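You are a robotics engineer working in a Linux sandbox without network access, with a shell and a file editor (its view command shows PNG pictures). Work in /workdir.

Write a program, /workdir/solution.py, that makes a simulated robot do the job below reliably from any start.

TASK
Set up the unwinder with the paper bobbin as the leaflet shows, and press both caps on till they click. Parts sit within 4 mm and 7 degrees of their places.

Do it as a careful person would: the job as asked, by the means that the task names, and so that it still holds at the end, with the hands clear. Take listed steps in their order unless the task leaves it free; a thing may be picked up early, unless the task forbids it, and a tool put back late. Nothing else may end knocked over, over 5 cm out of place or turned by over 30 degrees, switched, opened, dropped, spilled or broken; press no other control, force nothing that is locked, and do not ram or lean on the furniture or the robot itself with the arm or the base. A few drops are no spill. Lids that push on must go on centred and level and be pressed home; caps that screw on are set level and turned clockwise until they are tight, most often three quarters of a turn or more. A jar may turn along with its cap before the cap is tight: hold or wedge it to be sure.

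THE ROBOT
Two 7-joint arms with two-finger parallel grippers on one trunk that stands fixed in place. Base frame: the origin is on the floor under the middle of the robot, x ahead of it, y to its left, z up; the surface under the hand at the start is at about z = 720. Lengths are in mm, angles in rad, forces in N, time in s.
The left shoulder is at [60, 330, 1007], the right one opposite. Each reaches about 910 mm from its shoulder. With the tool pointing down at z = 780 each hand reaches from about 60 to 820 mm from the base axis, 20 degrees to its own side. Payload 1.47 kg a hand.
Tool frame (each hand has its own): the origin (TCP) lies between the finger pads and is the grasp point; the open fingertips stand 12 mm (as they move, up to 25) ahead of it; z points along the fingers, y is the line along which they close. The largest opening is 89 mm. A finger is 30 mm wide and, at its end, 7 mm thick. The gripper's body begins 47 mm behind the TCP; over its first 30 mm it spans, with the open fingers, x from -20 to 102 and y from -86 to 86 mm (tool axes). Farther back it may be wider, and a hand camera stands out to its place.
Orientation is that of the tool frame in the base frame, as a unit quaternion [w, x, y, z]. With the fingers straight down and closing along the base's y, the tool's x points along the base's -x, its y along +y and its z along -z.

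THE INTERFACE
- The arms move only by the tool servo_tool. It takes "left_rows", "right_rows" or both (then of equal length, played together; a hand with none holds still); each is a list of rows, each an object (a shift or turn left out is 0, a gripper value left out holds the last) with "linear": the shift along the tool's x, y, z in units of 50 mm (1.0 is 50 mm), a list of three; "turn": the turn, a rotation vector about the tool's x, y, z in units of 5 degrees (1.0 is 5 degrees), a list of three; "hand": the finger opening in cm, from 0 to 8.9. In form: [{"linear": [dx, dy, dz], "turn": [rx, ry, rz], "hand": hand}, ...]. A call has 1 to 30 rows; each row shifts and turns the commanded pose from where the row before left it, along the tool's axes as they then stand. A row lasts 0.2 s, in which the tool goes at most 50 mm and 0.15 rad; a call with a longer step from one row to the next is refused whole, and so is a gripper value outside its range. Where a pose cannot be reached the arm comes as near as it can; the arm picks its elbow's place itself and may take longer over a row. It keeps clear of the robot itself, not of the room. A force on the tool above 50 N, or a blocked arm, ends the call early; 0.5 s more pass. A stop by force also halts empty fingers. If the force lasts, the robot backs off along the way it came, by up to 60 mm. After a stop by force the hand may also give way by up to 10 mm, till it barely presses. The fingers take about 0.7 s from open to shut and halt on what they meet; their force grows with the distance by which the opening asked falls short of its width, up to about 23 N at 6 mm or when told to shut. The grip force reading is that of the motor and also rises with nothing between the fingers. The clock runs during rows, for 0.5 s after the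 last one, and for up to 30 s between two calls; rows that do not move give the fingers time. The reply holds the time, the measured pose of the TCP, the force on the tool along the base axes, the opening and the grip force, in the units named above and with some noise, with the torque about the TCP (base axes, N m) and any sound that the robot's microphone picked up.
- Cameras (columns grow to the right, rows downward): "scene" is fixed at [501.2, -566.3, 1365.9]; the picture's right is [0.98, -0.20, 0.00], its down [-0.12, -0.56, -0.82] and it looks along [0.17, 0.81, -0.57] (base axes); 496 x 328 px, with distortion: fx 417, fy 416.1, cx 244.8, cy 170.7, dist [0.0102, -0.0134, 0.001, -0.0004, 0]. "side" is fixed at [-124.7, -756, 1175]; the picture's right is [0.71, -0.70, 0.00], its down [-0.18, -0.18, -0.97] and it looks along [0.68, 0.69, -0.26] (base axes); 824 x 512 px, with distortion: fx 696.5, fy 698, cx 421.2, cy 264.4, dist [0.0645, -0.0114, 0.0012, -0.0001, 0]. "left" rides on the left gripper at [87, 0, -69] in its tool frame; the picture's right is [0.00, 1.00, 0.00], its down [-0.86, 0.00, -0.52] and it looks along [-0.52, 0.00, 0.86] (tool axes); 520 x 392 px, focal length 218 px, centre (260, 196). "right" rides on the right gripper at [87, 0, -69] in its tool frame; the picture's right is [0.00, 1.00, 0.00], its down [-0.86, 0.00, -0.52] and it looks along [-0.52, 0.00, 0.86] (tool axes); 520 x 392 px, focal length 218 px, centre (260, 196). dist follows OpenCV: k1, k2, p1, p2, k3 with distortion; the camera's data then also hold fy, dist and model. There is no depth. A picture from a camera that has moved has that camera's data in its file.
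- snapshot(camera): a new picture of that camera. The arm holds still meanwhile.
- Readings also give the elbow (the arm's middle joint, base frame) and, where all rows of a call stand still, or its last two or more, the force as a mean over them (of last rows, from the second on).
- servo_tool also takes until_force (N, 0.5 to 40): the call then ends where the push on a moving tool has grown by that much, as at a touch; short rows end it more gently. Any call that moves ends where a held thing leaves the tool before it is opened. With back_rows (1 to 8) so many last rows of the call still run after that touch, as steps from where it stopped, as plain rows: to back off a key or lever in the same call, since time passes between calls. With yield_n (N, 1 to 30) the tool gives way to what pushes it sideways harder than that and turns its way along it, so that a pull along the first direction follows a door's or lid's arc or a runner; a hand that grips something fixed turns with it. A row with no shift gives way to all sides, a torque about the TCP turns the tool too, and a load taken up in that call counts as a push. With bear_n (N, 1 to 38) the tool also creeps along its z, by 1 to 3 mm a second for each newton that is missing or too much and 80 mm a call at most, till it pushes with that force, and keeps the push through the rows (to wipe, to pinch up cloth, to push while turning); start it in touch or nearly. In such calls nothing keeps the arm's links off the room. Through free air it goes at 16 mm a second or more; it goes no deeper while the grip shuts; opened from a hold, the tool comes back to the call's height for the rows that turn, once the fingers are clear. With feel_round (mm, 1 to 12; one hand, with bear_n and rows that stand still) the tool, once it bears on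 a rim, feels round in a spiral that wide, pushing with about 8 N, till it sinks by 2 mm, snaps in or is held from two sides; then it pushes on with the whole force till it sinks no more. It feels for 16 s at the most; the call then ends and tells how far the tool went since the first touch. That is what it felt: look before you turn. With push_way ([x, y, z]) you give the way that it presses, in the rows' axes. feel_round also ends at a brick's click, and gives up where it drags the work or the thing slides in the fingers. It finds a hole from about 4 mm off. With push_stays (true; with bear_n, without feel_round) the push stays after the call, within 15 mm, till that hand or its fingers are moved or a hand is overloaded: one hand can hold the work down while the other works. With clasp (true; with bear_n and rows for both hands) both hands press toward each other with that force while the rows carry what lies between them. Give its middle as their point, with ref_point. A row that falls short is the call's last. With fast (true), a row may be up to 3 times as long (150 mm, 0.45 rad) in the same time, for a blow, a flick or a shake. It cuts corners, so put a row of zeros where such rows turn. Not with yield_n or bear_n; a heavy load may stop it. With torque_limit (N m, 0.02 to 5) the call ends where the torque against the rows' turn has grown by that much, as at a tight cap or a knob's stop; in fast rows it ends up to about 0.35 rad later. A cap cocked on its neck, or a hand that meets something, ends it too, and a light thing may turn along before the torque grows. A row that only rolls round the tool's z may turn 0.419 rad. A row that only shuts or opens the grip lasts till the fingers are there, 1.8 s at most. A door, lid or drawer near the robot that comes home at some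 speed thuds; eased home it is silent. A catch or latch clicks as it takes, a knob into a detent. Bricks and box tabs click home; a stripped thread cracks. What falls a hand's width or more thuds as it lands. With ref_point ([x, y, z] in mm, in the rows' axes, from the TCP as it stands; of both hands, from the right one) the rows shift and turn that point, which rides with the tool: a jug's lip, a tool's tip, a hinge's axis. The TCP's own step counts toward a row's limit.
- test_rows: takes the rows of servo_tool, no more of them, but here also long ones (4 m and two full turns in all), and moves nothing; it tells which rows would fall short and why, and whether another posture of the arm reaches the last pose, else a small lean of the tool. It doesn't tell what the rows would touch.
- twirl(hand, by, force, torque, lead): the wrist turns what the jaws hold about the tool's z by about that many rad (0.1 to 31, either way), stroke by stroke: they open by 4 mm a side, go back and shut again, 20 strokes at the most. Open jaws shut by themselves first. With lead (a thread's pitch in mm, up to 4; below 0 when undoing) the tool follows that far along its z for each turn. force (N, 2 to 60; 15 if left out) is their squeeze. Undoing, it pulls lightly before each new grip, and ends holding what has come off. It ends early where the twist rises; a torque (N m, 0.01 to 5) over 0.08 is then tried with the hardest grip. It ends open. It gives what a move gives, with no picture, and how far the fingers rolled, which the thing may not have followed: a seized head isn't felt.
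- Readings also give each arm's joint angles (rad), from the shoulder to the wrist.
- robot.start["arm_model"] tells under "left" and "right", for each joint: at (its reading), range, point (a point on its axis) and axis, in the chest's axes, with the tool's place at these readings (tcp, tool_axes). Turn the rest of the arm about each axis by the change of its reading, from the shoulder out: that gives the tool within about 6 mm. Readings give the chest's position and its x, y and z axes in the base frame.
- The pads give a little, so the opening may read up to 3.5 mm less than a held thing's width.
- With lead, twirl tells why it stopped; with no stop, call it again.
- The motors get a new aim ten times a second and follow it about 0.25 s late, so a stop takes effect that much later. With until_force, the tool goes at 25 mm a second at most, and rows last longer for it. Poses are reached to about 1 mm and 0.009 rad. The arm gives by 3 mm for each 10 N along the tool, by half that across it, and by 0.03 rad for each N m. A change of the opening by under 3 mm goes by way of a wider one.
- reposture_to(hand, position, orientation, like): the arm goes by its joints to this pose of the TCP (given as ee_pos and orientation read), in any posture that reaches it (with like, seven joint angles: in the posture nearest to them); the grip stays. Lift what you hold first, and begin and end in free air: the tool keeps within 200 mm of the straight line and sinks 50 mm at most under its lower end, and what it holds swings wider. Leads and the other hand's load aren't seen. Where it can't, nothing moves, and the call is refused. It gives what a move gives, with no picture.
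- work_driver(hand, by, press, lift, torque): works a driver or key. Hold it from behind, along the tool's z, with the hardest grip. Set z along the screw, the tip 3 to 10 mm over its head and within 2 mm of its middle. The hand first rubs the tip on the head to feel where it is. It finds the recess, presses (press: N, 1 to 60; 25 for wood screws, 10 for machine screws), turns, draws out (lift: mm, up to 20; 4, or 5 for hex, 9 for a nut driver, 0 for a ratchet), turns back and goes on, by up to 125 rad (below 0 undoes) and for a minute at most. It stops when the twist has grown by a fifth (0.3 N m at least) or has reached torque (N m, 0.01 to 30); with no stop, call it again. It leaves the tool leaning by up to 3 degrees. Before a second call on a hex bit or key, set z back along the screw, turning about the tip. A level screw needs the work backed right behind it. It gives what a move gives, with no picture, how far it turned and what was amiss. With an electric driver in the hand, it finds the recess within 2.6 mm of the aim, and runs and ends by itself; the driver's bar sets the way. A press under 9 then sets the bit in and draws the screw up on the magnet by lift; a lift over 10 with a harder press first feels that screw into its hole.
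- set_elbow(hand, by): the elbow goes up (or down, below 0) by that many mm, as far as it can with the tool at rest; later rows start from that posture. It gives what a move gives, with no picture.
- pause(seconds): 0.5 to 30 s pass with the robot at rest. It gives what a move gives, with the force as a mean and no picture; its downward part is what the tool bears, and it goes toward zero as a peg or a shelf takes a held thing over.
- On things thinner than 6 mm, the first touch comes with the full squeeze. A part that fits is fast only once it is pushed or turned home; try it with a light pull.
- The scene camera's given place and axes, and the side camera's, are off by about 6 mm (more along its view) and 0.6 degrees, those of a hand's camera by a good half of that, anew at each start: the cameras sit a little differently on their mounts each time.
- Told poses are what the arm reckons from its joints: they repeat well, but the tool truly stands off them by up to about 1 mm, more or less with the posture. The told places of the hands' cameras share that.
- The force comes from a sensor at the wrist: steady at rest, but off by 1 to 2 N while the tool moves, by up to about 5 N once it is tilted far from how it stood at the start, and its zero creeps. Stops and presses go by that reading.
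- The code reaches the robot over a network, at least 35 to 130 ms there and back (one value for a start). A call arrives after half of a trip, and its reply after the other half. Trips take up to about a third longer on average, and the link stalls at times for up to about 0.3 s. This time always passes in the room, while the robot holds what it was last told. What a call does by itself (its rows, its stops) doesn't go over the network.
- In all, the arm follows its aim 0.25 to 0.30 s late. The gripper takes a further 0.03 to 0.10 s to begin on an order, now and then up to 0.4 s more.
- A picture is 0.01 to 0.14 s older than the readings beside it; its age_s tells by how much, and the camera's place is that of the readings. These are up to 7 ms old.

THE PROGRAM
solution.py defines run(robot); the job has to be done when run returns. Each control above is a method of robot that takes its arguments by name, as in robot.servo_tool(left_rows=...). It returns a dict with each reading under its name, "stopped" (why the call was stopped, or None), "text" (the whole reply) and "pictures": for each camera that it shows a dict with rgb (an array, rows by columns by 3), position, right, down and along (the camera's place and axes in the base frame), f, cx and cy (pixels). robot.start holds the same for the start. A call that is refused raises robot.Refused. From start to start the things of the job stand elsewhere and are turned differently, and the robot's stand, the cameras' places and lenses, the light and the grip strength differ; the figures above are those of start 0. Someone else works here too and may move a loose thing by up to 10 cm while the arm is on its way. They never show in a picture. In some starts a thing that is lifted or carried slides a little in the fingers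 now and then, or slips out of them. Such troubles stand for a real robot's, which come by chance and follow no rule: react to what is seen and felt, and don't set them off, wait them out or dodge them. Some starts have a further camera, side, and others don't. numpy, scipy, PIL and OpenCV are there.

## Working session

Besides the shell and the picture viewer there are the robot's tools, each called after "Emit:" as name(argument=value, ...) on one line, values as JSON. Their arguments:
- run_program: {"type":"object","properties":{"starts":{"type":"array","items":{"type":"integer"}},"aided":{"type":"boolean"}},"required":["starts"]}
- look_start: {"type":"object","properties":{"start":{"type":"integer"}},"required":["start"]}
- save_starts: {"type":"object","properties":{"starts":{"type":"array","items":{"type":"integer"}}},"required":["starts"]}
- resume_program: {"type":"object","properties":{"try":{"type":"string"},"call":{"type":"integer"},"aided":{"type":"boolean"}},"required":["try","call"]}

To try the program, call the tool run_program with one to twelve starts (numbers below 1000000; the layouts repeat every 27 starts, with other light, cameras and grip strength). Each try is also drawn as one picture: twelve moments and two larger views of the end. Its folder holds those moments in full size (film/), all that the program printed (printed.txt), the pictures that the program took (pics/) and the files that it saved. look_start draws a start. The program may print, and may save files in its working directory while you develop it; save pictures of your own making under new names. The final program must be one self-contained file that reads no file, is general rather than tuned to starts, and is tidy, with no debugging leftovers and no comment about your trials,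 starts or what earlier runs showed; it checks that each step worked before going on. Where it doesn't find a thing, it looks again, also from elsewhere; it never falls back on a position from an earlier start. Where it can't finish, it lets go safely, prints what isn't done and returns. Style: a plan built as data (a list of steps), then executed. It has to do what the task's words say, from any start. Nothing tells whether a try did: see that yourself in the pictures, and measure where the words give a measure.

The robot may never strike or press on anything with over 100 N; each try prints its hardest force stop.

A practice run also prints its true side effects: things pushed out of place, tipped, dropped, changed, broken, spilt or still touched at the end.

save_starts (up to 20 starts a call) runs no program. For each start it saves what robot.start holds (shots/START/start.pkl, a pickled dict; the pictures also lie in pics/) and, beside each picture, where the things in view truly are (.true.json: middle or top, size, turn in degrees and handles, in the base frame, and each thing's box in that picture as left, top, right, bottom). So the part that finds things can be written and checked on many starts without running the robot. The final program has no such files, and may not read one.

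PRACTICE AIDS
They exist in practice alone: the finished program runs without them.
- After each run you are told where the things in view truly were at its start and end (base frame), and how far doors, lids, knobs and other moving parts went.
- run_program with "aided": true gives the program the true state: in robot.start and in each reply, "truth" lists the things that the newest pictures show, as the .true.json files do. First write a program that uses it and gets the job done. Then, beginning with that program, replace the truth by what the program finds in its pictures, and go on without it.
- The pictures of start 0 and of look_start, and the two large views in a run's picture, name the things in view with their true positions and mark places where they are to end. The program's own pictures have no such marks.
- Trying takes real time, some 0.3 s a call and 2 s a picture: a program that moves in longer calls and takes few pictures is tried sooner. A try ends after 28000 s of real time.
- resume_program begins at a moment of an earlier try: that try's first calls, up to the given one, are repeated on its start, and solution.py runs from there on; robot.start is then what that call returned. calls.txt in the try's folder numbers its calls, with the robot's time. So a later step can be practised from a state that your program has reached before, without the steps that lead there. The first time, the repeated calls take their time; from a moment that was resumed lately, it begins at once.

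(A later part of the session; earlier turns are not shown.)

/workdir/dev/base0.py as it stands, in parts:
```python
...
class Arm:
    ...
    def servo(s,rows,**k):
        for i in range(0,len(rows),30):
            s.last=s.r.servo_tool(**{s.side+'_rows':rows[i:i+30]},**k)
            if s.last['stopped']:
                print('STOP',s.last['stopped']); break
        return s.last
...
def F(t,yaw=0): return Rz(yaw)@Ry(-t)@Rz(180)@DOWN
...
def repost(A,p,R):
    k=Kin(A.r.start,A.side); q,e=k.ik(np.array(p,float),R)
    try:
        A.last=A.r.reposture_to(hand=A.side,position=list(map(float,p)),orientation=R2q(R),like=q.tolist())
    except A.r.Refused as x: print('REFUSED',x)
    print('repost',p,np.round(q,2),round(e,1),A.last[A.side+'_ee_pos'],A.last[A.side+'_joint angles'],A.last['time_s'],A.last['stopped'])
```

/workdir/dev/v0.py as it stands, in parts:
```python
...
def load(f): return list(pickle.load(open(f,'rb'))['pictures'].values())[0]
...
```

```bash
cd /workdir; cat src/c_vision.py; cat dev/lib.py dev/truth.py
```

```text
# ---------------------------------------------------------------- seeing

def pixels_at(image, where, how=cv2.INTER_LINEAR):
    where = np.asarray(where, np.float32)
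    return cv2.remap(image, where[..., 0], where[..., 1], how, borderMode=cv2.BORDER_REPLICATE)


class View:
    """A hand camera's picture, with the tool's pose and opening at that time."""

    def __init__(self, picture, tool, width, mount=MOUNT, table_colour=None):
        self.tool, self.width, self.mount = tool, width, mount
        self.focal = picture["f"]
        self.centre = np.array([picture["cx"], picture["cy"]]) - 0.5
        self.size = np.array(picture["rgb"].shape[1::-1])
        rgb = cv2.GaussianBlur(picture["rgb"][..., :3].astype(np.float32), (0, 0), 0.6)
        self.channels = rgb @ np.array([[0.3, 0.3, 0.3], [1, -1, 0], [0.5, 0.5, -1]], np.float32).T
        log = np.log(rgb + 6)
        self.tint = np.dstack([log[..., 0] - log[..., 1], log[..., 2] - log[..., 1], log[..., 1]])
        gripper = np.zeros(rgb.shape[:2], np.uint8)
        for solid in fingers(width) + PALM:
            corners = carry(inverse(mount), solid.skin())
            corners = self.project(corners[corners[:, 2] > 20]).round().astype(np.int32)
            cv2.fillConvexPoly(gripper, cv2.convexHull(corners), 1)
        self.free = (1 - cv2.dilate(gripper, np.ones((5, 5), np.uint8))).astype(np.float32)
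        red, blue, _ = cv2.split(self.tint)
        green = (red < -0.06) & (blue < 0) & (red + blue < -0.22) & (self.free > 0)
        enough = green.sum() > 8000 or table_colour is None
        self.table_colour = np.median(self.tint[green], axis=0) if enough else table_colour
        self.maps = {"dark": np.clip(2.2 - 0.45 * np.log(rgb.mean(2) + 10), 0, 1) * 1.5}

    @property
    def camera(self):
        return self.tool @ self.mount

    def project(self, points):
        """Pixels of points given in the camera's frame."""
        return points[..., :2] / np.maximum(points[..., 2:], 1) * self.focal + self.centre

    def inside(self, where):
        return ((where > 4) & (where < self.size - 5)).all(-1)

    def at_height(self, pixel, z):
        eye = self.camera[:3, 3]
        ray = self.camera[:3, :3] @ np.r_[(pixel - self.centre) / self.focal, 1]
        return eye + ray * (z - eye[2]) / ray[2]

    def colour(self, name):
        """For each pixel, the chance that it has that colour."""
        if name not in self.maps:
            tint = self.tint - self.table_colour
            odds = {}
            for other, (mean, spread) in COLOURS.items():
                squares = (((tint - np.float32(mean)) / np.float32(spread)) ** 2).sum(2)
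                odds[other] = (1 + squares / 5) ** -4 / np.float32(np.prod(spread) ** 0.5)
            total = sum(odds.values()) + np.float32(0.005)
            for other in COLOURS:
                self.maps[other] = odds[other] / (total - odds.get(ALIKE.get(other), 0))
        return self.maps[name]

    def edges(self, where, normals, reach, colour=None, brightness=1.0):
        """How far along each normal the edge lies, and how strong it is.

        With a colour it is where that colour ends, otherwise any change, brightness counting as told.
        """
        steps = np.arange(-reach - 1, reach + 1.01, 0.25)
        lines = where[:, None] + steps[:, None] * normals[:, None]
        along = normals[:, None, ::-1] * (1, -1)
        image = self.channels if colour is None else self.colour(colour)
        profile = sum(pixels_at(image, lines + k * along, cv2.INTER_CUBIC) for k in (-1, 0, 1)) / 3
        change, steps = profile[:, 4:] - profile[:, :-4], steps[2:-2]
        if colour is None:
            change[..., 0] *= np.reshape(brightness, (-1, 1))
            change = np.linalg.norm(change, axis=2)
        else:
            change = 50 * np.maximum(-change, 0)
        peaks = (change[:, 1:-1] >= change[:, :-2]) & (change[:, 1:-1] > change[:, 2:])
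        merit = peaks * np.sqrt(change[:, 1:-1]) * np.exp(-0.5 * (steps[1:-1] / reach) ** 2)
        best, rows = merit.argmax(1) + 1, np.arange(len(where))
        before, top, after = (change[rows, best + k] for k in (-1, 0, 1))
        between = np.clip(0.5 * (before - after) / np.minimum(before - 2 * top + after, -1e-6), -1, 1)
        return steps[best] + 0.25 * between, np.where(merit.max(1) > 0, top, 0)


def outline_points(view, solid, seen, spacing):
    """Points of a solid's outline, in its own frame, and their outward normals in the picture.

    seen is the solid's pose in the camera's frame.
    """
    ends = solid.outline(inverse(seen)[:3, 3])
    flat = view.project(carry(seen, ends))
    ways = flat[:, 1] - flat[:, 0]
    lengths = np.clip(np.linalg.norm(ways, axis=1), 1e-6, 900)
    run = np.cumsum(lengths)
    marks = np.arange(spacing / 2, run[-1] if len(run) else 0, spacing)
    i = np.searchsorted(run, marks)
    points = ends[i, 1] + ((run[i] - marks) / lengths[i])[:, None] * (ends[i, 0] - ends[i, 1])
    normals = ways[i, ::-1] * (1, -1) / np.linalg.norm(ways[i], axis=1, keepdims=True)
    outward = flat[i, 0] - flat.mean((0, 1))
    return points, normals * np.sign((outward * normals).sum(1, keepdims=True))


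class Outline:
    """Some solids in one view. seen(x) gives their pose in the camera's frame for the unknowns x."""

    def __init__(self, view, solids, colour, seen, others=()):
        self.view, self.solids, self.colour, self.seen = view, solids, colour, seen
        self.screens = [(solid, inverse(view.mount)) for solid in fingers(view.width) + PALM]
        self.screens += [(solid, inverse(view.camera) @ pose) for solid, pose in others]

    def measure(self, x, reach):
        rough, seen, found = reach > 4, self.seen(x), []
        screens = self.screens + [(solid, seen) for solid in self.solids]
        for solid in self.solids:
            if rough and solid.shiny:
                continue
            points, normals = outline_points(self.view, solid, seen, 2.5)
            near = carry(seen, points)
            keep = self.view.inside(self.view.project(near))
            for other, pose in screens:
                if other is not solid:
                    back = inverse(pose)
                    keep &= ~other.hides(back[:3, 3], carry(back, near), 1.0)
            found.append(np.c_[points, normals, np.full(len(points), 0.08 if solid.shiny else 0.5)][keep])
        found = np.concatenate(found)
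        return found[:, :3], found[:, 3:5], (self.colour if rough else None), found[:, 5]


class FingerOutline:
    """The open fingers in one view. seen(x) gives the tool's pose in the camera's frame."""

    def __init__(self, view, seen):
        self.view, self.seen = view, seen

    def measure(self, x, reach):
        points, along, out = finger_marks(self.view.width)
        flat, ahead, outside = (self.view.project(carry(self.seen(x), points + d)) for d in (0, along, out))
        normals = (ahead - flat)[:, ::-1] * (1, -1)
        normals *= np.sign(((outside - flat) * normals).sum(1, keepdims=True))
        return points, normals / np.linalg.norm(normals, axis=1, keepdims=True), ("dark" if reach > 3 else None), 1.0


def fit(outlines, start, spread, reaches):
    """Changes the unknowns until the outlines lie on the pictures' edges.

    spread tells how well each is known beforehand. Gives them with the share of points that agree.
    """
    start = np.array(start, float)
    x, pull = start.copy(), (0.6 / np.array(spread, float)) ** 2
    agreeing = []
    for reach in reaches:
        slopes, misses, strengths = [], [], []
        for outline in outlines:
            points, normals, colour, brightness = outline.measure(x, reach)
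            if len(points):
                flat, *moved = (outline.view.project(carry(outline.seen(x + step), points))
                                for step in np.r_[[0 * x], 0.01 * np.eye(len(x))])
                miss, strength = outline.view.edges(flat, normals, reach, colour, brightness)
                slopes.append((((np.array(moved) - flat) * normals).sum(2) / 0.01).T)
                misses.append(miss)
                strengths.append(strength)
        if sum(map(len, misses)) < 10:
            return start, 0.0
        slope, miss, strength = map(np.concatenate, (slopes, misses, strengths))
        step = np.zeros(len(x))
        for scale in (reach, reach / 2, reach / 3, reach / 4):
            weight = np.clip(strength / 8, 0, 1) ** 2 / (1 + ((miss - slope @ step) / scale) ** 2) ** 2
            step = np.linalg.solve(slope.T @ (weight[:, None] * slope) + np.diag(pull),
                                   slope.T @ (weight * miss) - pull * (x - start))
        x = x + step
        agreeing = (np.abs(miss - slope @ step) < 0.8) & (strength > 4)
    return x, float(np.mean(agreeing))


def search(view, part, z, around, radius):
    """Likely places of a part that rests on its rim with its middle at height z, the best first."""
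    colour = cv2.GaussianBlur(view.colour(part.colour), (0, 0), 1.0)
    soft = cv2.GaussianBlur(view.channels, (0, 0), 1.0) * np.float32([0.6, 1, 1])
    back = inverse(view.camera)
    grid = np.array([(x, y, 0) for x in np.arange(-19, 20, 2.5) for y in np.arange(-19, 20, 2.5)])
    offsets = np.arange(-40 * (radius // 40), radius + 1, 40)
    patch = cv2.blur(colour * view.free, (7, 7))
    found = []
    for tile in [np.array([around[0] + x, around[1] + y, z]) for x in offsets for y in offsets]:
        probes = view.project(carry(back, tile + grid + (0, 0, part.radius * 0.7)))[None]
        if (pixels_at(patch, probes) * view.inside(probes)).max() < 0.3:
            continue
        for yaw in np.arange(-90, 90, 6 if part.radius > 40 else 10):
            seen = back @ standing(*tile, yaw)
            spacing = (2 * part.radius + part.length) * view.focal / max(seen[2, 3], 50) / 20
            points, normals = outline_points(view, part.solid, seen, spacing)
            flat = view.project(carry(seen, points) + (grid @ back[:3, :3].T)[:, None])
            shown = view.inside(flat) * pixels_at(view.free, flat)
            inner, outer = flat - 2 * normals, flat + 2 * normals
            core = (flat + flat.mean(1, keepdims=True)) / 2
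            contrast = np.linalg.norm(pixels_at(soft, inner) - pixels_at(soft, outer), axis=2)
            merit = (np.minimum(contrast / 25, 1) + pixels_at(colour, core)
                     + pixels_at(colour, inner) - pixels_at(colour, outer)) / 3
            merit = (merit * shown).sum(1) / np.maximum(shown.sum(1), 0.75 * len(points))
            found.append((merit.max(), *(tile + grid[merit.argmax()]), yaw))
    places = []
    for merit, *place in sorted(found, reverse=True):
        if all(math.dist(place[:2], other[:2]) > 20 for _, other in places):
            places.append((merit, place))
    return places[:4]


def settle(views, part, place, others=(), reaches=(6, 5, 3, 2, 2, 1.5)):
    """The exact place (x, y, z, yaw) of a resting part near the given one, and the agreeing share."""
    outlines = [Outline(view, [part.solid], part.colour,
                        lambda x, back=inverse(view.camera): back @ standing(*x), others) for view in views]
    return fit(outlines, place, (8, 8, 0.15, 15), reaches)


def stand_guess(view):
    """The stand's rough place (x, y, z, yaw) from the largest blue patch, or None."""
    blue = view.colour("blue") * view.free
    count, _, stats, middles = cv2.connectedComponentsWithStats((blue > 0.5).astype(np.uint8))
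    if count < 2 or stats[1:, 4].max() < 600:
        return None
    middle = view.at_height(middles[1 + stats[1:, 4].argmax()], TABLE + 30)
    gain, back = (blue - 0.4) * view.free, inverse(view.camera)

    def merit(place):
        mask = np.zeros(blue.shape, np.uint8)
        for solid in STAND_BODY:
            flat = view.project(carry(back @ standing(*place), solid.points))
            cv2.fillConvexPoly(mask, cv2.convexHull((16 * flat).astype(np.int32)), 1, shift=4)
        return gain[mask > 0].sum()

    def climb(place):
        for size in (8, 4, 2, 1):
            steps = [sign * size * axis for axis in np.eye(4)[[0, 1, 3]] for sign in (-1, 1)]
            while merit(better := max((place + step for step in steps), key=merit)) > merit(place):
                place = better
        return place

    return max((climb(np.array([middle[0] + 25, middle[1] - 20, TABLE, yaw])) for yaw in (-40, 0, 40)), key=merit)


def calibrate(views, place):
    """The stand's place and the camera's true mount from several views of the stand and the fingers."""
    outlines = []
    for view in views:
        outlines.append(FingerOutline(view, lambda x: inverse(MOUNT @ nudge(x[4:]))))
        outlines.append(Outline(view, STAND, "blue", lambda x, tool=view.tool:
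                                inverse(tool @ MOUNT @ nudge(x[4:])) @ standing(*x[:4])))
    x, share = fit(outlines, np.r_[place, np.zeros(6)], (30, 30, 0.4, 10, 2, 2, 3, 0.12, 0.12, 0.12),
                   (16, 16, 12, 8, 6, 4, 3, 2, 2, 2))
    return x[:4], MOUNT @ nudge(x[4:]), share
import glob,pickle,time,sys
sys.path.insert(0,'/workdir/dev')
exec(''.join(open(f).read() for f in sorted(glob.glob('/workdir/src/*.py'))))
from truth import truth
from PIL import Image
np.set_printoptions(precision=2,suppress=True,linewidth=170)
def pose_of(st,h):
    T=shift(*st[h+'_ee_pos']); T[:3,:3]=Rotation.from_quat(st[h+'_orientation'],scalar_first=True).as_matrix(); return T
def oldview(f,mount=MOUNT):
    d=pickle.load(open(f,'rb')); h,p=list(d['pictures'].items())[0]
    v=View(p,pose_of(d['state'],h),d['state'][h+'_gripper_width'],mount); v.rgb=p['rgb']; return v
def overlay(v,items,sc=3,im=None):
    if im is None: im=cv2.resize(v.rgb,None,fx=sc,fy=sc,interpolation=cv2.INTER_CUBIC)
    for solid,pose in items:
        seen=inverse(v.camera)@pose
        for p in v.project(carry(seen,outline_points(v,solid,seen,3)[0])):
            cv2.circle(im,tuple(np.clip(((p+.5)*sc-.5)*16,-1e5,1e5).astype(int)),14,(255,0,255),-1,cv2.LINE_AA,4)
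    return im
PARTS={p.name:p for p in (DISC,FLANGE,HUB,BOBBIN,AXLE_CAP,ROLLER,PIN_CAP)}
import json,glob,numpy as np
OFF={'brake disc':180,'side flange':180,'guide roller':180,'wooden hub':-119,'paper bobbin':-119,'axle cap':80.4,'pin cap':-47.7}
def truth(s):
    th={}
    for f in glob.glob(f'/workdir/shots/{s%27}/pics/*.true.json')+glob.glob(f'/workdir/shots/{s%27+27}/pics/*.true.json'):
        for t in json.load(open(f))['things']:
            if t['name'] in OFF: th[(t['name'],round(t['centre'][1]/30) if t['name']=='side flange' else 0)]=t
    o=[(t['name'],np.array(t['centre']),(t['yaw']-OFF[t['name']]+180)%360-180,t['size']) for t in th.values()]
    return o
if __name__=='__main__':
    for s in range(27):
        d={n:(c,y) for n,c,y,_ in truth(s)}; print(s,len(truth(s)),'rack',d['brake disc'][0][:2],round(d['brake disc'][1]),'axlecap',d['axle cap'][0][:2],round(d['axle cap'][1]),'pin',d['pin cap'][0][:2],round(d['pin cap'][1]),'hub',round(d['wooden hub'][1]))
```

```bash
cd /workdir; cat dev/base0.py; cat dev/t1.py; cat dev/show.py; cat solution.py | tail -60
```

```text
import numpy as np, pickle, math
from scipy.spatial.transform import Rotation as Rot

def q2R(q): return Rot.from_quat([q[1],q[2],q[3],q[0]]).as_matrix()
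def R2q(R):
    x,y,z,w=Rot.from_matrix(R).as_quat(); return [float(w),float(x),float(y),float(z)]
def Rz(d): return Rot.from_euler('z',d,degrees=True).as_matrix()
def Ry(d): return Rot.from_euler('y',d,degrees=True).as_matrix()
def Rx(d): return Rot.from_euler('x',d,degrees=True).as_matrix()
DOWN=np.diag([-1.,1,-1])
CAM=np.array([87.,0,-69]); ALONG=np.array([-0.5185,0,0.855])

class Arm:
    def __init__(s,robot,side):
        s.r=robot; s.side=side; s.last=robot.start
    def pose(s):
        return np.array(s.last[s.side+'_ee_pos'],float), q2R(s.last[s.side+'_orientation'])
    def rows(s,p1,R1,step=45,ang=0.13,p0=None,R0=None):
        if p0 is None: p0,R0=s.pose()
        p1=np.array(p1,float)
        rv=Rot.from_matrix(R0.T@R1).as_rotvec()
        n=max(1,int(np.ceil(np.linalg.norm(p1-p0)/step)),int(np.ceil(np.linalg.norm(rv)/ang)))
        out=[]
        for i in range(n):
            R=R0@Rot.from_rotvec(rv*i/n).as_matrix()
            out.append({'linear':(R.T@(p1-p0)/n/50).tolist(),'turn':(np.degrees(rv/n)/5).tolist()})
        return out
    def servo(s,rows,**k):
        for i in range(0,len(rows),30):
            s.last=s.r.servo_tool(**{s.side+'_rows':rows[i:i+30]},**k)
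            if s.last['stopped']:
                print('STOP',s.last['stopped']); break
        return s.last
    def move(s,p,R,hand=None,step=45,**k):
        rows=s.rows(p,R,step)
        if hand is not None: rows[0]['hand']=hand/10
        s.servo(rows,**k)
        q,Q=s.pose()
        print(s.side,'at',q,'err',np.round(q-p,1),round(np.degrees(Rot.from_matrix(Q.T@R).magnitude()),2),'F',s.last[s.side+'_ft_force'],'j',s.last[s.side+'_joint angles'])
        return s.last
    def grip(s,w):
        s.servo([{'hand':w/10}]); print('grip',s.last[s.side+'_gripper_width'],s.last[s.side+'_grasp_force']); return s.last
    def snap(s,name,cam=None):
        r=s.r.snapshot(camera=cam or s.side); r["state"]={k:v for k,v in s.last.items() if k!="pictures"}
        pickle.dump(r,open(name+'.pkl','wb'))
        return r['pictures'][cam or s.side]
def look_pose(target,R,dist):
    return np.array(target,float)-R@ALONG*dist-R@CAM
def F(t,yaw=0): return Rz(yaw)@Ry(-t)@Rz(180)@DOWN
class Kin:
    def __init__(s,start,side):
        m=start['arm_model'][side]; s.side=side
        s.at=np.array(m['at']); s.rng=np.array(m['range'])
        C=np.array(start['chest axes']).T; c=np.array(start['chest position'])
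        s.pt=np.array(m['point'])@C.T+c; s.ax=np.array(m['axis'])@C.T; s.ax/=np.linalg.norm(s.ax,axis=1)[:,None]
        s.tcp=C@np.array(m['tcp'])+c; s.R=C@np.array(m['tool_axes']).T
        s.K=[np.cross(np.eye(3),a) for a in s.ax]; s.K2=[k@k for k in s.K]
    def fk(s,q):
        R=np.eye(3); t=np.zeros(3); P=[];A=[]
        for i in range(7):
            P.append(R@s.pt[i]+t); A.append(R@s.ax[i])
            d=q[i]-s.at[i]; Q=np.eye(3)+math.sin(d)*s.K[i]+(1-math.cos(d))*s.K2[i]
            t=t+R@(s.pt[i]-Q@s.pt[i]); R=R@Q
        return R@s.tcp+t,R@s.R,np.array(P),np.array(A)
    def ik(s,p,R,q0=None):
        d=np.array(p)-s.pt[0]; az=math.atan2(d[1],d[0])*s.ax[0][2]
        pref=np.array([az,0.6,0,1.2,0,1.2,0.])
        q=pref.copy() if q0 is None else np.array(q0,float)
        for it in range(100):
            t,Q,P,A=s.fk(q)
            e=np.r_[(p-t)/300,Rot.from_matrix(R@Q.T).as_rotvec()]
            J=np.r_[np.cross(A,t-P).T/300,A.T]
            Ji=J.T@np.linalg.inv(J@J.T+1e-4*np.eye(6)+0.02*(e@e)*np.eye(6))
            g=np.zeros(7); g[2]=-q[2]*0.3
            dq=Ji@e+(np.eye(7)-Ji@J)@g*(it<70)
            dq*=min(1,0.4/np.abs(dq).max()+1e-9) if np.abs(dq).max()>0 else 1
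            q=np.clip(q+dq,s.rng[:,0]+.05,s.rng[:,1]-.05)
            if np.abs(dq).max()<1e-4: break
        return q,np.linalg.norm(e)*300
def repost(A,p,R):
    k=Kin(A.r.start,A.side); q,e=k.ik(np.array(p,float),R)
    try:
        A.last=A.r.reposture_to(hand=A.side,position=list(map(float,p)),orientation=R2q(R),like=q.tolist())
    except A.r.Refused as x: print('REFUSED',x)
    print('repost',p,np.round(q,2),round(e,1),A.last[A.side+'_ee_pos'],A.last[A.side+'_joint angles'],A.last['time_s'],A.last['stopped'])
from lib import *
for s in (1,5,9):
    g=stand_guess(oldview(f'runs/007_start{s}/L0.pkl'))
    for H in 'LR':
        t=time.time(); vs=[oldview(f'runs/007_start{s}/{H}{i}.pkl') for i in range(1,8)]
        for sub in (vs,vs[:3],vs[2:5]):
            p,m,sh=calibrate(sub,g); print(s,H,g,p,(inverse(MOUNT)@m)[:3,3],turn_between(MOUNT,m),round(sh,2))
        if H=='L': mount=calibrate(vs,g)[1]
    v=oldview(f'runs/007_start{s}/L0.pkl',mount)
    for n,c,y,_ in truth(s):
        part=PARTS[n]; t=time.time(); r=search(v,part,TRAY+part.radius,c+[30,-50,0],160)
        print('  ',n,c,round(y),[round(float(m),2) for m,_ in r],round(time.time()-t,1),end=' ')
        if r:
            p,sh=settle([v],part,r[0][1]); print(p-np.r_[c,y],round(sh,2),end='')
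        print()
import sys,pickle,numpy as np
from PIL import Image
# show.py out scale cols files...
out,sc,cols=sys.argv[1],float(sys.argv[2]),int(sys.argv[3])
ims=[]
for f in sys.argv[4:]:
    rot=f.endswith('@'); f=f.rstrip('@')
    if f.endswith('.pkl'):
        d=pickle.load(open(f,'rb')); p=list(d['pictures'].values())[0] if 'pictures' in d else d
        im=Image.fromarray(p['rgb'])
    else: im=Image.open(f).convert('RGB')
    if rot: im=im.rotate(180)
    ims.append(im.resize((int(im.width*sc),int(im.height*sc)),Image.BICUBIC))
w=max(i.width for i in ims);h=max(i.height for i in ims)
W=Image.new('RGB',(w*cols,h*((len(ims)+cols-1)//cols)))
for i,im in enumerate(ims): W.paste(im,(i%cols*w,i//cols*h))
W.save(out)
def look_pose(target,R,dist):
    return np.array(target,float)-R@ALONG*dist-R@CAM
def F(t,yaw=0): return Rz(yaw)@Ry(-t)@Rz(180)@DOWN
class Kin:
    def __init__(s,start,side):
        m=start['arm_model'][side]; s.side=side
        s.at=np.array(m['at']); s.rng=np.array(m['range'])
        C=np.array(start['chest axes']).T; c=np.array(start['chest position'])
        s.pt=np.array(m['point'])@C.T+c; s.ax=np.array(m['axis'])@C.T; s.ax/=np.linalg.norm(s.ax,axis=1)[:,None]
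        s.tcp=C@np.array(m['tcp'])+c; s.R=C@np.array(m['tool_axes']).T
        s.K=[np.cross(np.eye(3),a) for a in s.ax]; s.K2=[k@k for k in s.K]
    def fk(s,q):
        R=np.eye(3); t=np.zeros(3); P=[];A=[]
        for i in range(7):
            P.append(R@s.pt[i]+t); A.append(R@s.ax[i])
            d=q[i]-s.at[i]; Q=np.eye(3)+math.sin(d)*s.K[i]+(1-math.cos(d))*s.K2[i]
            t=t+R@(s.pt[i]-Q@s.pt[i]); R=R@Q
        return R@s.tcp+t,R@s.R,np.array(P),np.array(A)
    def ik(s,p,R,q0=None):
        d=np.array(p)-s.pt[0]; az=math.atan2(d[1],d[0])*s.ax[0][2]
        pref=np.array([az,0.6,0,1.2,0,1.2,0.])
        q=pref.copy() if q0 is None else np.array(q0,float)
        for it in range(100):
            t,Q,P,A=s.fk(q)
            e=np.r_[(p-t)/300,Rot.from_matrix(R@Q.T).as_rotvec()]
            J=np.r_[np.cross(A,t-P).T/300,A.T]
            Ji=J.T@np.linalg.inv(J@J.T+1e-4*np.eye(6)+0.02*(e@e)*np.eye(6))
            g=np.zeros(7); g[2]=-q[2]*0.3
            dq=Ji@e+(np.eye(7)-Ji@J)@g*(it<70)
            dq*=min(1,0.4/np.abs(dq).max()+1e-9) if np.abs(dq).max()>0 else 1
            q=np.clip(q+dq,s.rng[:,0]+.05,s.rng[:,1]-.05)
            if np.abs(dq).max()<1e-4: break
        return q,np.linalg.norm(e)*300
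def repost(A,p,R):
    k=Kin(A.r.start,A.side); q,e=k.ik(np.array(p,float),R)
    try:
        A.last=A.r.reposture_to(hand=A.side,position=list(map(float,p)),orientation=R2q(R),like=q.tolist())
    except A.r.Refused as x: print('REFUSED',x)
    print('repost',p,np.round(q,2),round(e,1),A.last[A.side+'_ee_pos'],A.last[A.side+'_joint angles'],A.last['time_s'],A.last['stopped'])
import cv2
def shot(L,name,p,R,hand=None):
    rows=L.rows(p,R,40)
    if hand is not None: rows[0]['hand']=hand/10
    L.servo(rows+[{}]*3); L.snap(name); print(name,np.round(L.pose()[0]-p,1),L.last[L.side+'_gripper_width'])
def run(robot):
    A=Arm(robot,'right'); L=Arm(robot,'left')
    repost(A,[450,-350,1050],F(20)); L.last=A.last
    repost(L,[560,200,1050],F(31)); p=L.snap('L0')
    im=p['rgb'].astype(float); m=((im[...,2]>1.45*im[...,0])&(im[...,2]>1.2*im[...,1])&(im[...,2]>30)).astype(np.uint8); m[:90]=0
    n,lab,st,ce=cv2.connectedComponentsWithStats(m); i=1+np.argmax(st[1:,4]); u,v=ce[i]
    d=p['along']+p['right']*(u-260)/218+p['down']*(v-196)/218; S=p['position']+d*(750-p['position'][2])/d[2]; print(S)
    T=S+[10,-50,50]
    for arm,views in ((L,[(31,0,230),(5,0,220),(60,0,200),(80,0,200),(50,-35,220),(50,35,200),(31,60,200),(45,0,170)]),(A,[(31,20,230),(50,30,220),(70,20,200),(60,60,200),(45,90,220),(20,90,220),(45,0,200)])):
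        arm.last=L.last
        if arm is A: A.move([550,-50,1050],F(31,20))
        for i,(t,y,d) in enumerate(views):
            R=F(t,y); q=look_pose(T,R,d); q[2]=max(q[2],875)
            shot(arm,arm.side[0].upper()+str(i+1),q,R)
        for w in (70,50,30,10,0,89): shot(arm,arm.side[0].upper()+'w%d'%w,[600,-330 if arm is A else 330,950],F(40),w) if w==70 else (arm.servo([{'hand':w/10},{}]),arm.snap(arm.side[0].upper()+'w%d'%w),print(arm.last[arm.side+'_gripper_width']))
        if arm is L: L.move([500,400,1050],F(31))
```

View /workdir/start0/pics/000_scene.png

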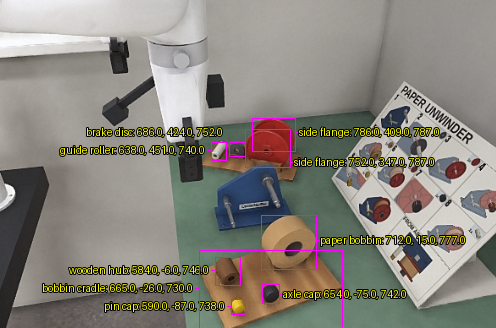

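```bash
cd /workdir; python3 dev/truth.py; ls runs/006_start4; python3 dev/show.py m1.png 1 3 runs/006_start4/{s1,s2,s3,c1,c2,c3,r1,r2,r3}.pkl; python3 - <<'E'
import pickle
d=pickle.load(open('/workdir/shots/0/start.pkl','rb'))
print(d.keys()); print(d['arm_model']); print(d['text'][:1500])
E
```

```text
0 8 rack [686. 424.] -29 axlecap [654. -75.] 13 pin [590. -87.] 12 hub 12
1 8 rack [709. 361.] 8 axlecap [ 702. -212.] 8 pin [ 637. -219.] 8 hub 8
2 8 rack [693. 383.] -28 axlecap [ 724. -139.] 7 pin [ 659. -144.] 6 hub 6
3 8 rack [665. 323.] -7 axlecap [ 750. -302.] 7 pin [ 685. -308.] 7 hub 7
4 8 rack [632. 397.] 0 axlecap [755. -30.] 13 pin [692. -42.] 13 hub 12
5 8 rack [655. 281.] -12 axlecap [ 720. -255.] -11 pin [ 657. -239.] -12 hub -12
6 8 rack [661. 223.] 10 axlecap [ 678. -285.] 0 pin [ 613. -283.] 0 hub 0
7 8 rack [654. 305.] 4 axlecap [ 666. -173.] -12 pin [ 603. -157.] -12 hub -12
8 8 rack [645. 271.] 6 axlecap [ 687. -199.] -33 pin [ 634. -161.] -34 hub -34
9 8 rack [659. 229.] 24 axlecap [ 662. -308.] -1 pin [ 598. -305.] -1 hub -1
10 8 rack [635. 272.] -15 axlecap [ 632. -176.] -20 pin [ 572. -151.] -20 hub -21
11 8 rack [684. 478.] -20 axlecap [ 681. -137.] 8 pin [ 617. -144.] 8 hub 8
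12 8 rack [692. 317.] -34 axlecap [ 662. -264.] -7 pin [ 598. -254.] -7 hub -7
13 8 rack [657. 276.] 5 axlecap [ 682. -234.] -11 pin [ 619. -219.] -11 hub -12
14 8 rack [661. 474.] 0 axlecap [ 650. -109.] 4 pin [ 585. -111.] 4 hub 3
15 8 rack [622. 373.] 0 axlecap [ 671. -269.] 23 pin [ 610. -291.] 22 hub 22
16 8 rack [679. 304.] -24 axlecap [ 675. -177.] -18 pin [ 614. -154.] -19 hub -19
17 8 rack [715. 367.] -24 axlecap [ 683. -160.] 31 pin [ 626. -191.] 31 hub 31
18 8 rack [627. 246.] 5 axlecap [ 673. -265.] 7 pin [ 608. -270.] 6 hub 6
19 8 rack [697. 461.] 1 axlecap [630. -43.] -24 pin [571. -14.] -24 hub -24
20 8 rack [615. 432.] 2 axlecap [637. -57.] -20 pin [577. -33.] -21 hub -21
21 8 rack [609. 328.] -2 axlecap [ 707. -209.] -21 pin [ 647. -183.] -21 hub -22
22 8 rack [650. 365.] -3 axlecap [722. -73.] 4 pin [657. -75.] 3 hub 3
23 8 rack [661. 404.] 26 axlecap [ 620. -138.] -13 pin [ 557. -121.] -13 hub -13
24 8 rack [628. 253.] 13 axlecap [ 680. -196.] 20 pin [ 618. -216.] 19 hub 19
25 8 rack [694. 485.] -31 axlecap [722. -45.] -17 pin [660. -24.] -18 hub -18
26 8 rack [708. 318.] 4 axlecap [ 615. -154.] 2 pin [ 550. -154.] 2 hub 2
c1.pkl
c2.pkl
c3.pkl
calls.txt
film
film.png
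pics
printed.txt
r1.pkl
r2.pkl
r3.pkl
r4.pkl
r5.pkl
s1.pkl
s2.pkl
s3.pkl
s4.pkl
s5.pkl
solution.py
dict_keys(['stopped', 'text', 'time_s', 'left_ee_pos', 'left_orientation', 'left_ft_force', 'left_torque', 'left_gripper_width', 'left_grasp_force', 'left_joint angles', 'left_elbow', 'right_ee_pos', 'right_orientation', 'right_ft_force', 'right_torque', 'right_gripper_width', 'right_grasp_force', 'right_joint angles', 'right_elbow', 'chest position', 'chest axes', 'pictures', 'arm_model'])
{'left': {'at': [-0.93375, -0.53285, 0.64996, 2.18201, 0.31678, 1.40708, 2.73406], 'range': [[-3.05433, 3.05433], [-2.02458, 2.05949], [-3.05433, 3.05433], [-0.05236, 3.15905], [-3.05433, 3.05433], [-1.65806, 3.10669], [-3.05433, 3.05433]], 'point': [[60.0, 330.0, 0.0], [60.0, 330.0, 0.0], [-28.5, 210.3, 252.4], [18.4, 220.4, 273.6], [349.3, 336.9, 290.4], [349.3, 336.9, 290.4], [419.0, 367.0, 193.4]], 'axis': [[0.0, 0.0, -1.0], [-0.8039, 0.5948, 0.0], [0.3022, 0.4084, -0.8613], [-0.3299, 0.8925, 0.3075], [-0.9058, -0.391, 0.163], [-0.3963, 0.9181, 0.0002], [0.0001, -0.0002, 1.0]], 'slides': [False, False, False, False, False, False, False], 'tcp': [419.0, 367.0, 43.6], 'tool_axes': [[-1.0, 0.0001, 0.0001], [0.0001, 1.0, 0.0002], [-0.0001, 0.0002, -1.0]]}, 'right': {'at': [0.17279, 0.30735, 0.48817, 1.5036, -0.14539, 1.36555, -2.47139], 'range': [[-3.05433, 3.05433], [-2.02458, 2.05949], [-3.05433, 3.05433], [-0.05236, 3.15905], [-3.05433, 3.05433], [-1.65806, 3.10669], [-3.05433, 3.05433]], 'point': [[60.0, -330.0, 0.0], [60.0, -330.0, 0.0], [147.3, -314.8, 279.3], [186.6, -282.9, 265.3], [468.5, -73.5, 271.0], [468.5, -73.5, 271.0], [528.1, -26.2, 174.1]], 'axis': [[0.0, 0.0, 1.0], [-0.172, 0.9851, 0.0], [0.298, 0.052, 0.9532], [-0.5922, 0.7932, 0.1418], [0.767, 0.6088, -0.2025], [-0.6217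, 0.7832, 0.0], [0.001, 0.0007, -1.0]], 'slides': [False, False, False, False, False, False, False], 'tcp': [528.2, -26.1, 24.3], 'tool_axes': [[-1.0, -0.0007, -0.001], [-0.0007, 1.0, 0.0007], [0.001, 0.0007, -1.0]]}}
time_s: 0.0
left_ee_pos: [418.8, 367.1, 1050.7]
left_orientation: [0.0, 0.0, 1.0, 0.0]
left_ft_force: [0.0, 0.0, 0.0]
left_torque: [0.0, 0.0, 0.0]
left_gripper_width: 88.8
left_grasp_force: 0.2
left_joint angles: [-0.934, -0.532, 0.649, 2.182, 0.316, 1.407, 2.733]
left_elbow: [18.0, 220.1, 1281.1]
right_ee_pos: [528.2, -26.1, 1031.4]
right_orientation: [0.001, 0.0, 1.0, 0.0]
right_ft_force: [0.0, 0.0, 0.0]
right_torque: [0.0, 0.0, 0.0]
right_gripper_width: 88.8
right_grasp_force: 0.1
right_joint angles: [0.173, 0.307, 0.489, 1.503, -0.145, 1.365, -2.471]
right_elbow: [187.0, -283.0, 1272.0]
chest position: [0.2, -0.0, 1007.0]
chest axes: [[1.0, 0.0, 0.0], [0.0, 1.0, 0.0], [0.0, 0.0, 1.0]]
```

View /workdir/m1.png

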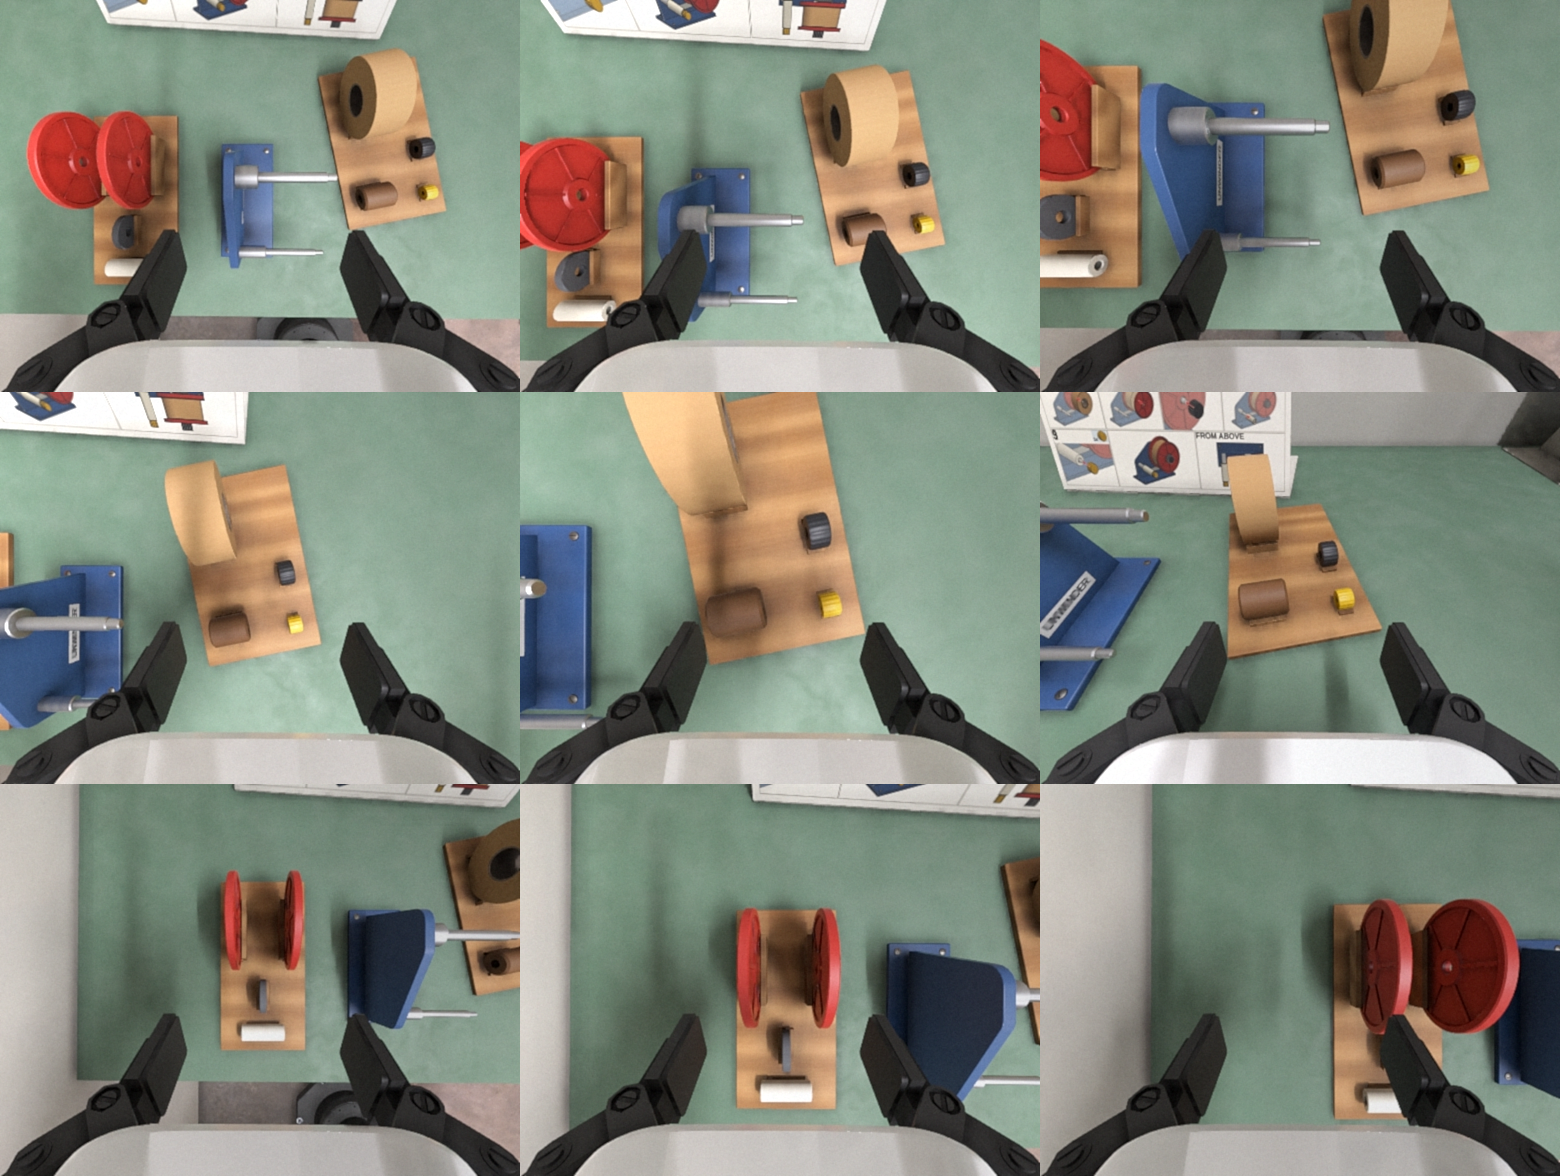

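```bash
cd /workdir; cp dev/base0.py solution.py; cat >> solution.py <<'E'
def run(robot):
    L=Arm(robot,'left')
    def p(tag):
        r=L.last; print(tag,r['time_s'],r['left_ee_pos'],r['left_ft_force'],r['stopped'])
    repost(L,[540,560,800],F(0)); p('rep')
    for i in range(2): L.servo([{}]); p('still')
    L.servo([{'linear':[0,0.9,0]}]); p('fast45')
    L.servo([{}]); p('still')
    L.servo([{}]*3); p('still3')
    for i in range(4): L.servo([{'linear':[0,0.01,0]}]); p('0.5mm')
    for i in range(3): L.servo([{'linear':[0.004,0,0]}]); p('0.2mm')
    L.servo([{'hand':0}]); p('shut'); print(L.last['left_gripper_width'],L.last['left_grasp_force'])
    t=robot.test_rows(left_rows=[{'linear':[8,0,0]}]); print({k:v for k,v in t.items() if k!='pictures'})
    t=robot.test_rows(left_rows=[{'linear':[1,0,0]}]); print({k:v for k,v in t.items() if k!='pictures'})
    L.servo([{'linear':[0,0,0.8]},{},{}]); p('down')
    for st,f in ((1,3),(2,3),(0.5,3),(1,10)):
        L.servo([{'linear':[0,0,st/50]}]*30,until_force=f); p('touch %s %s'%(st,f))
        if st==2: print(L.last['text'])
        L.servo([{}]*3); p('still3')
        L.servo([{'linear':[0,0,-0.01]},{},{},{}]); p('up.5')
        L.servo([{'linear':[0,0,-0.16]},{},{}]); p('up8')
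    L.servo([{'linear':[0,0,-0.8]}]*2)
E
```

```text
(no output)
```

Emit:
run_program(starts=[9])

```text
start 9: the program ran to its end; ended at 55 s after 34 calls; force stops 1, the hardest at 60 N; side effects: none; picture: runs/008_start9/film.png
truly, at the start (base frame, mm): brake disc middle [659.0, 229.0, 752.0], turned -156.0 degrees; side flange middle [732.0, 299.0, 787.0], turned -156.0 degrees; wooden hub middle [610.0, -226.0, 746.0], turned -120.0 degrees; paper bobbin middle [740.0, -235.0, 777.0], turned -120.0 degrees; side flange middle [760.0, 235.0, 787.0], turned -156.0 degrees; guide roller middle [608.0, 207.0, 740.0], turned -156.0 degrees; axle cap middle [662.0, -308.0, 742.0], turned 79.0 degrees; pin cap middle [598.0, -305.0, 738.0], turned -49.0 degrees; flange rack middle [700.0, 247.0, 739.0], turned -66.0 degrees; brown mailer left front ear middle [566.0, -747.0, 721.0], turned to -0.0 degrees (shut 90.0, open 0.0)
truly, at the end (base frame, mm): brake disc middle [659.0, 229.0, 752.0], turned -156.0 degrees; side flange middle [732.0, 299.0, 787.0], turned -156.0 degrees; wooden hub middle [610.0, -226.0, 746.0], turned -120.0 degrees; paper bobbin middle [740.0, -235.0, 777.0], turned -120.0 degrees; side flange middle [760.0, 235.0, 787.0], turned -156.0 degrees; guide roller middle [608.0, 207.0, 740.0], turned -156.0 degrees; axle cap middle [662.0, -308.0, 742.0], turned 79.0 degrees; pin cap middle [598.0, -305.0, 738.0], turned -49.0 degrees; flange rack middle [700.0, 247.0, 739.0], turned -66.0 degrees; brown mailer left front ear middle [566.0, -747.0, 721.0], turned to -0.0 degrees (shut 90.0, open 0.0)
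truly, parts that move: brown mailer left front ear turns from 90 (shut) to 0 (open) degrees: -0 at the start, -0 to -0 on the way, -0 at the end
 now lies on the row's line, as far along as the tool got
touch 2 3 33.5 [558.8, 440.1, 744.6] [0.3, 0.4, 0.6] stopped in row 20 (left hand): the force on the tool changed by as much as was asked; the commanded pose now lies on the row's line, as far along as the tool got
time_s: 33.5
left_ee_pos: [558.8, 440.1, 744.6]
left_orientation: [-0.044, 0.979, -0.2, 0.012]
left_ft_force: [0.3, 0.4, 0.6]
left_torque: [-0.07, 0.06, -0.01]
left_gripper_width: 0.0
left_grasp_force: 19.0
left_joint angles: [-0.204, 0.478, 0.0, 2.133, -0.155, 0.48, -0.469]
left_elbow: [238.1, 367.1, 1243.0]
right_ee_pos: [353.4, -602.9, 1088.7]
right_orientation: [0.0, 0.0, 1.0, 0.0]
right_ft_force: [0.2, 0.1, -0.1]
right_torque: [-0.01, 0.02, 0.0]
right_gripper_width: 88.8
right_grasp_force: 0.0
right_joint angles: [-0.918, -0.265, 0.143, 1.963, 0.038, 1.44, 2.358]
right_elbow: [49.9, -303.7, 1303.1]
left joints allow a turn about the tool's z of: [3.142, -4.363]
chest position: [0.1, -0.0, 1006.9]
chest axes: [[1.0, 0.0, 0.0], [0.0, 1.0, 0.0], [0.0, 0.0, 1.0]]
stops so far: 1, the hardest at 60 N
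stopped in row 20 (left hand): the force on the tool changed by as much as was asked; the commanded pose now lies on the row's line, as far along as the tool got
still3 34.8 [558.9, 440.1, 744.6] [-0.1, 0.6, 0.4] None
up.5 36.2 [558.9, 440.1, 744.6] [0.0, 0.5, 0.6] None
up8 37.5 [558.2, 439.3, 753.0] [0.4, -0.2, 0.1] None
STOP stopped in row 19 (left hand): the force on the tool changed by as much as was asked; the commanded pose now lies on the row's line, as far along as the tool got
touch 0.5 3 41.9 [558.8, 439.9, 744.7] [0.0, 0.2, 0.5] stopped in row 19 (left hand): the force on the tool changed by as much as was asked; the commanded pose now lies on the row's line, as far along as the tool got
still3 43.1 [558.8, 439.9, 744.7] [0.4, 0.3, 0.8] None
up.5 44.6 [558.8, 439.9, 744.7] [0.2, 0.1, 0.3] None
up8 45.8 [558.5, 439.8, 753.0] [0.0, 0.2, 0.2] None
STOP stopped in row 15 (left hand): the force on the tool changed by as much as was asked; the commanded pose now lies on the row's line, as far along as the tool got
touch 1 10 49.6 [558.8, 439.8, 744.7] [-0.1, -0.1, 0.2] stopped in row 15 (left hand): the force on the tool changed by as much as was asked; the commanded pose now lies on the row's line, as far along as the tool got
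still3 50.9 [558.9, 439.8, 744.7] [-0.1, 0.1, 0.5] None
up.5 52.3 [558.9, 439.8, 744.7] [-0.1, 0.1, 0.7] None
up8 53.6 [558.2, 439.6, 752.7] [0.0, 0.0, 0.2] None
```

```bash
cd /workdir; head -c 3800 runs/008_start9/printed.txt | cut -c1-700
```

```text
repost [540, 560, 800] [-0.45  0.43  0.    1.98 -0.    0.73 -0.45] 0.0 [570.6, 480.5, 840.8] [-0.204, 0.321, -0.037, 2.037, -0.232, 0.726, -0.478] 3.0 stopped (left hand): the force on the tool passed its limit at 60 N (the readings are from after the stop); the commanded pose is now the measured one
rep 3.0 [570.6, 480.5, 840.8] [-2.5, 2.2, -2.3] stopped (left hand): the force on the tool passed its limit at 60 N (the readings are from after the stop); the commanded pose is now the measured one
still 3.9 [573.2, 474.2, 846.6] [0.1, -3.0, 0.8] None
still 4.8 [573.3, 474.2, 846.6] [0.0, -3.2, 0.9] None
fast45 6.4 [555.0, 434.9, 841.7] [0.0, 0.1, 0.1] None
still 8.0 [554.9, 434.9, 841.7] [-0.1, 0.2, 0.1] None
still3 9.3 [554.9, 434.9, 841.7] [0.2, -0.3, 0.3] None
0.5mm 10.1 [554.8, 433.6, 841.9] [-0.2, 0.1, -0.2] None
0.5mm 11.0 [554.8, 433.7, 841.9] [0.3, 0.0, 0.0] None
0.5mm 11.8 [553.9, 433.0, 841.8] [0.2, 0.6, 0.0] None
0.5mm 12.7 [554.0, 432.4, 841.9] [0.1, 0.2, 0.3] None
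0.2mm 13.5 [554.1, 432.1, 841.9] [0.2, 0.6, -0.2] None
0.2mm 14.4 [554.1, 432.1, 841.9] [0.0, 0.3, 0.0] None
0.2mm 15.3 [554.1, 432.1, 841.9] [0.2, 0.2, -0.3] None
shut 16.7 [554.1, 432.1, 841.9] [0.3, 0.5, 0.0] None
0.0 19.2
{'stopped': None, 'text': 'left hand would fall short: row 1 (row 1: the arm is stretched; short by 143.0 mm and 0.0 rad; no clear posture reaches the last pose from here)', 'left hand would fall short': 'row 1 (row 1: the arm is stretched; short by 143.0 mm and 0.0 rad; no clear posture reaches the last pose from here)'}
{'stopped': None, 'text': 'every row is in reach', 'every row is in reach': ''}
down 18.2 [556.0, 435.5, 801.4] [-0.1, 0.1, 0.0] None
touch 1 3 24.9 [557.6, 438.1, 771.9] [0.3, 0.3, 0.0] None
still3 26.1 [557.6, 438.1, 772.0] [0.0, 0.5, -0.1] None
up.5 27.6 [557.5, 438.1, 772.0] [0.1, 0.3, 0.0] None
up8 28.9 [557.0, 436.8, 780.5] [0.3, 0.0, -0.4] None
STOP stopped in row 20 (left hand): the force on the tool changed by as much as was asked; the commanded pose now lies on the row's line, as far along as the tool got
touch 2 3 33.5 [558.8, 440.1, 744.6] [0.3, 0.4, 0.6] stopped in row 20 (left hand): the force on the tool changed by as much as was asked; the commanded pose now lies on the row's line, as far along as the tool got
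time_s: 33.5
left_ee_pos: [558.8, 440.1, 744.6]
left_orientation: [-0.044, 0.979, -0.2, 0.012]
left_ft_force: [0.3, 0.4, 0.6]
left_torque: [-0.07, 0.06, -0.01]
left_gripper_width: 0.0
left_grasp_force: 19.0
left_joint angles: [-0.204, 0.478, 0.0, 2.133, -0.155, 0.48, -0.469]
left_elbow: [238.1, 367.1, 1243.0]
right_ee_pos: [353.4, -602.9, 1088.7]
right_orientation: [0.0, 0.0, 1.0, 0.0]
right_ft_force: [0.2, 0.1, -0.1]
right_torque: [-0.01, 0.02, 0.0]
right_gripper_width: 88.8
right_grasp_force: 0.0
right_joint angles: [-0.918, -0.265, 0.143, 1.963, 0.038, 1.44, 2.358]
right_elbow: [49.9, -303.7, 1303.1]
left joints allow a turn about the tool's z of: [3.142, -4.363]
chest position: [0.1, -0.0, 1006.9]
chest axes: [[1.0, 0.0, 0.0], [0.0, 1.0, 0.0], [0.0, 0.0, 1.0]]
stops so far: 1, the hardest at 60 N
stopped in row 20 (left hand): the force on the tool changed by as much as was asked; the commanded pose now lies on the row's line, as far along as the tool got
still3 34.8 [558.9, 440.1, 744.6] [-0.1, 0.6, 0.4] None
up.5 36.2 [558.9, 440.1, 744.6] [0.0, 0.5, 0.6] None
up8 37.5 [558.2, 439.3, 753.0] [0.4, -0.2, 0.1] None
STOP stopped in row 19 (left hand): the force on the tool changed by as much as was asked; the commanded pose now lies on the row's line, as far along as the tool got
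touch 0.5 3 41.9 [558.8, 439.9, 744.7] [0.0, 0.2, 0.5] stopped in row 19 (left hand): the force on the tool changed by as much as was asked; the commanded pose now lies on the row's line, as far along as the tool got
stil
```

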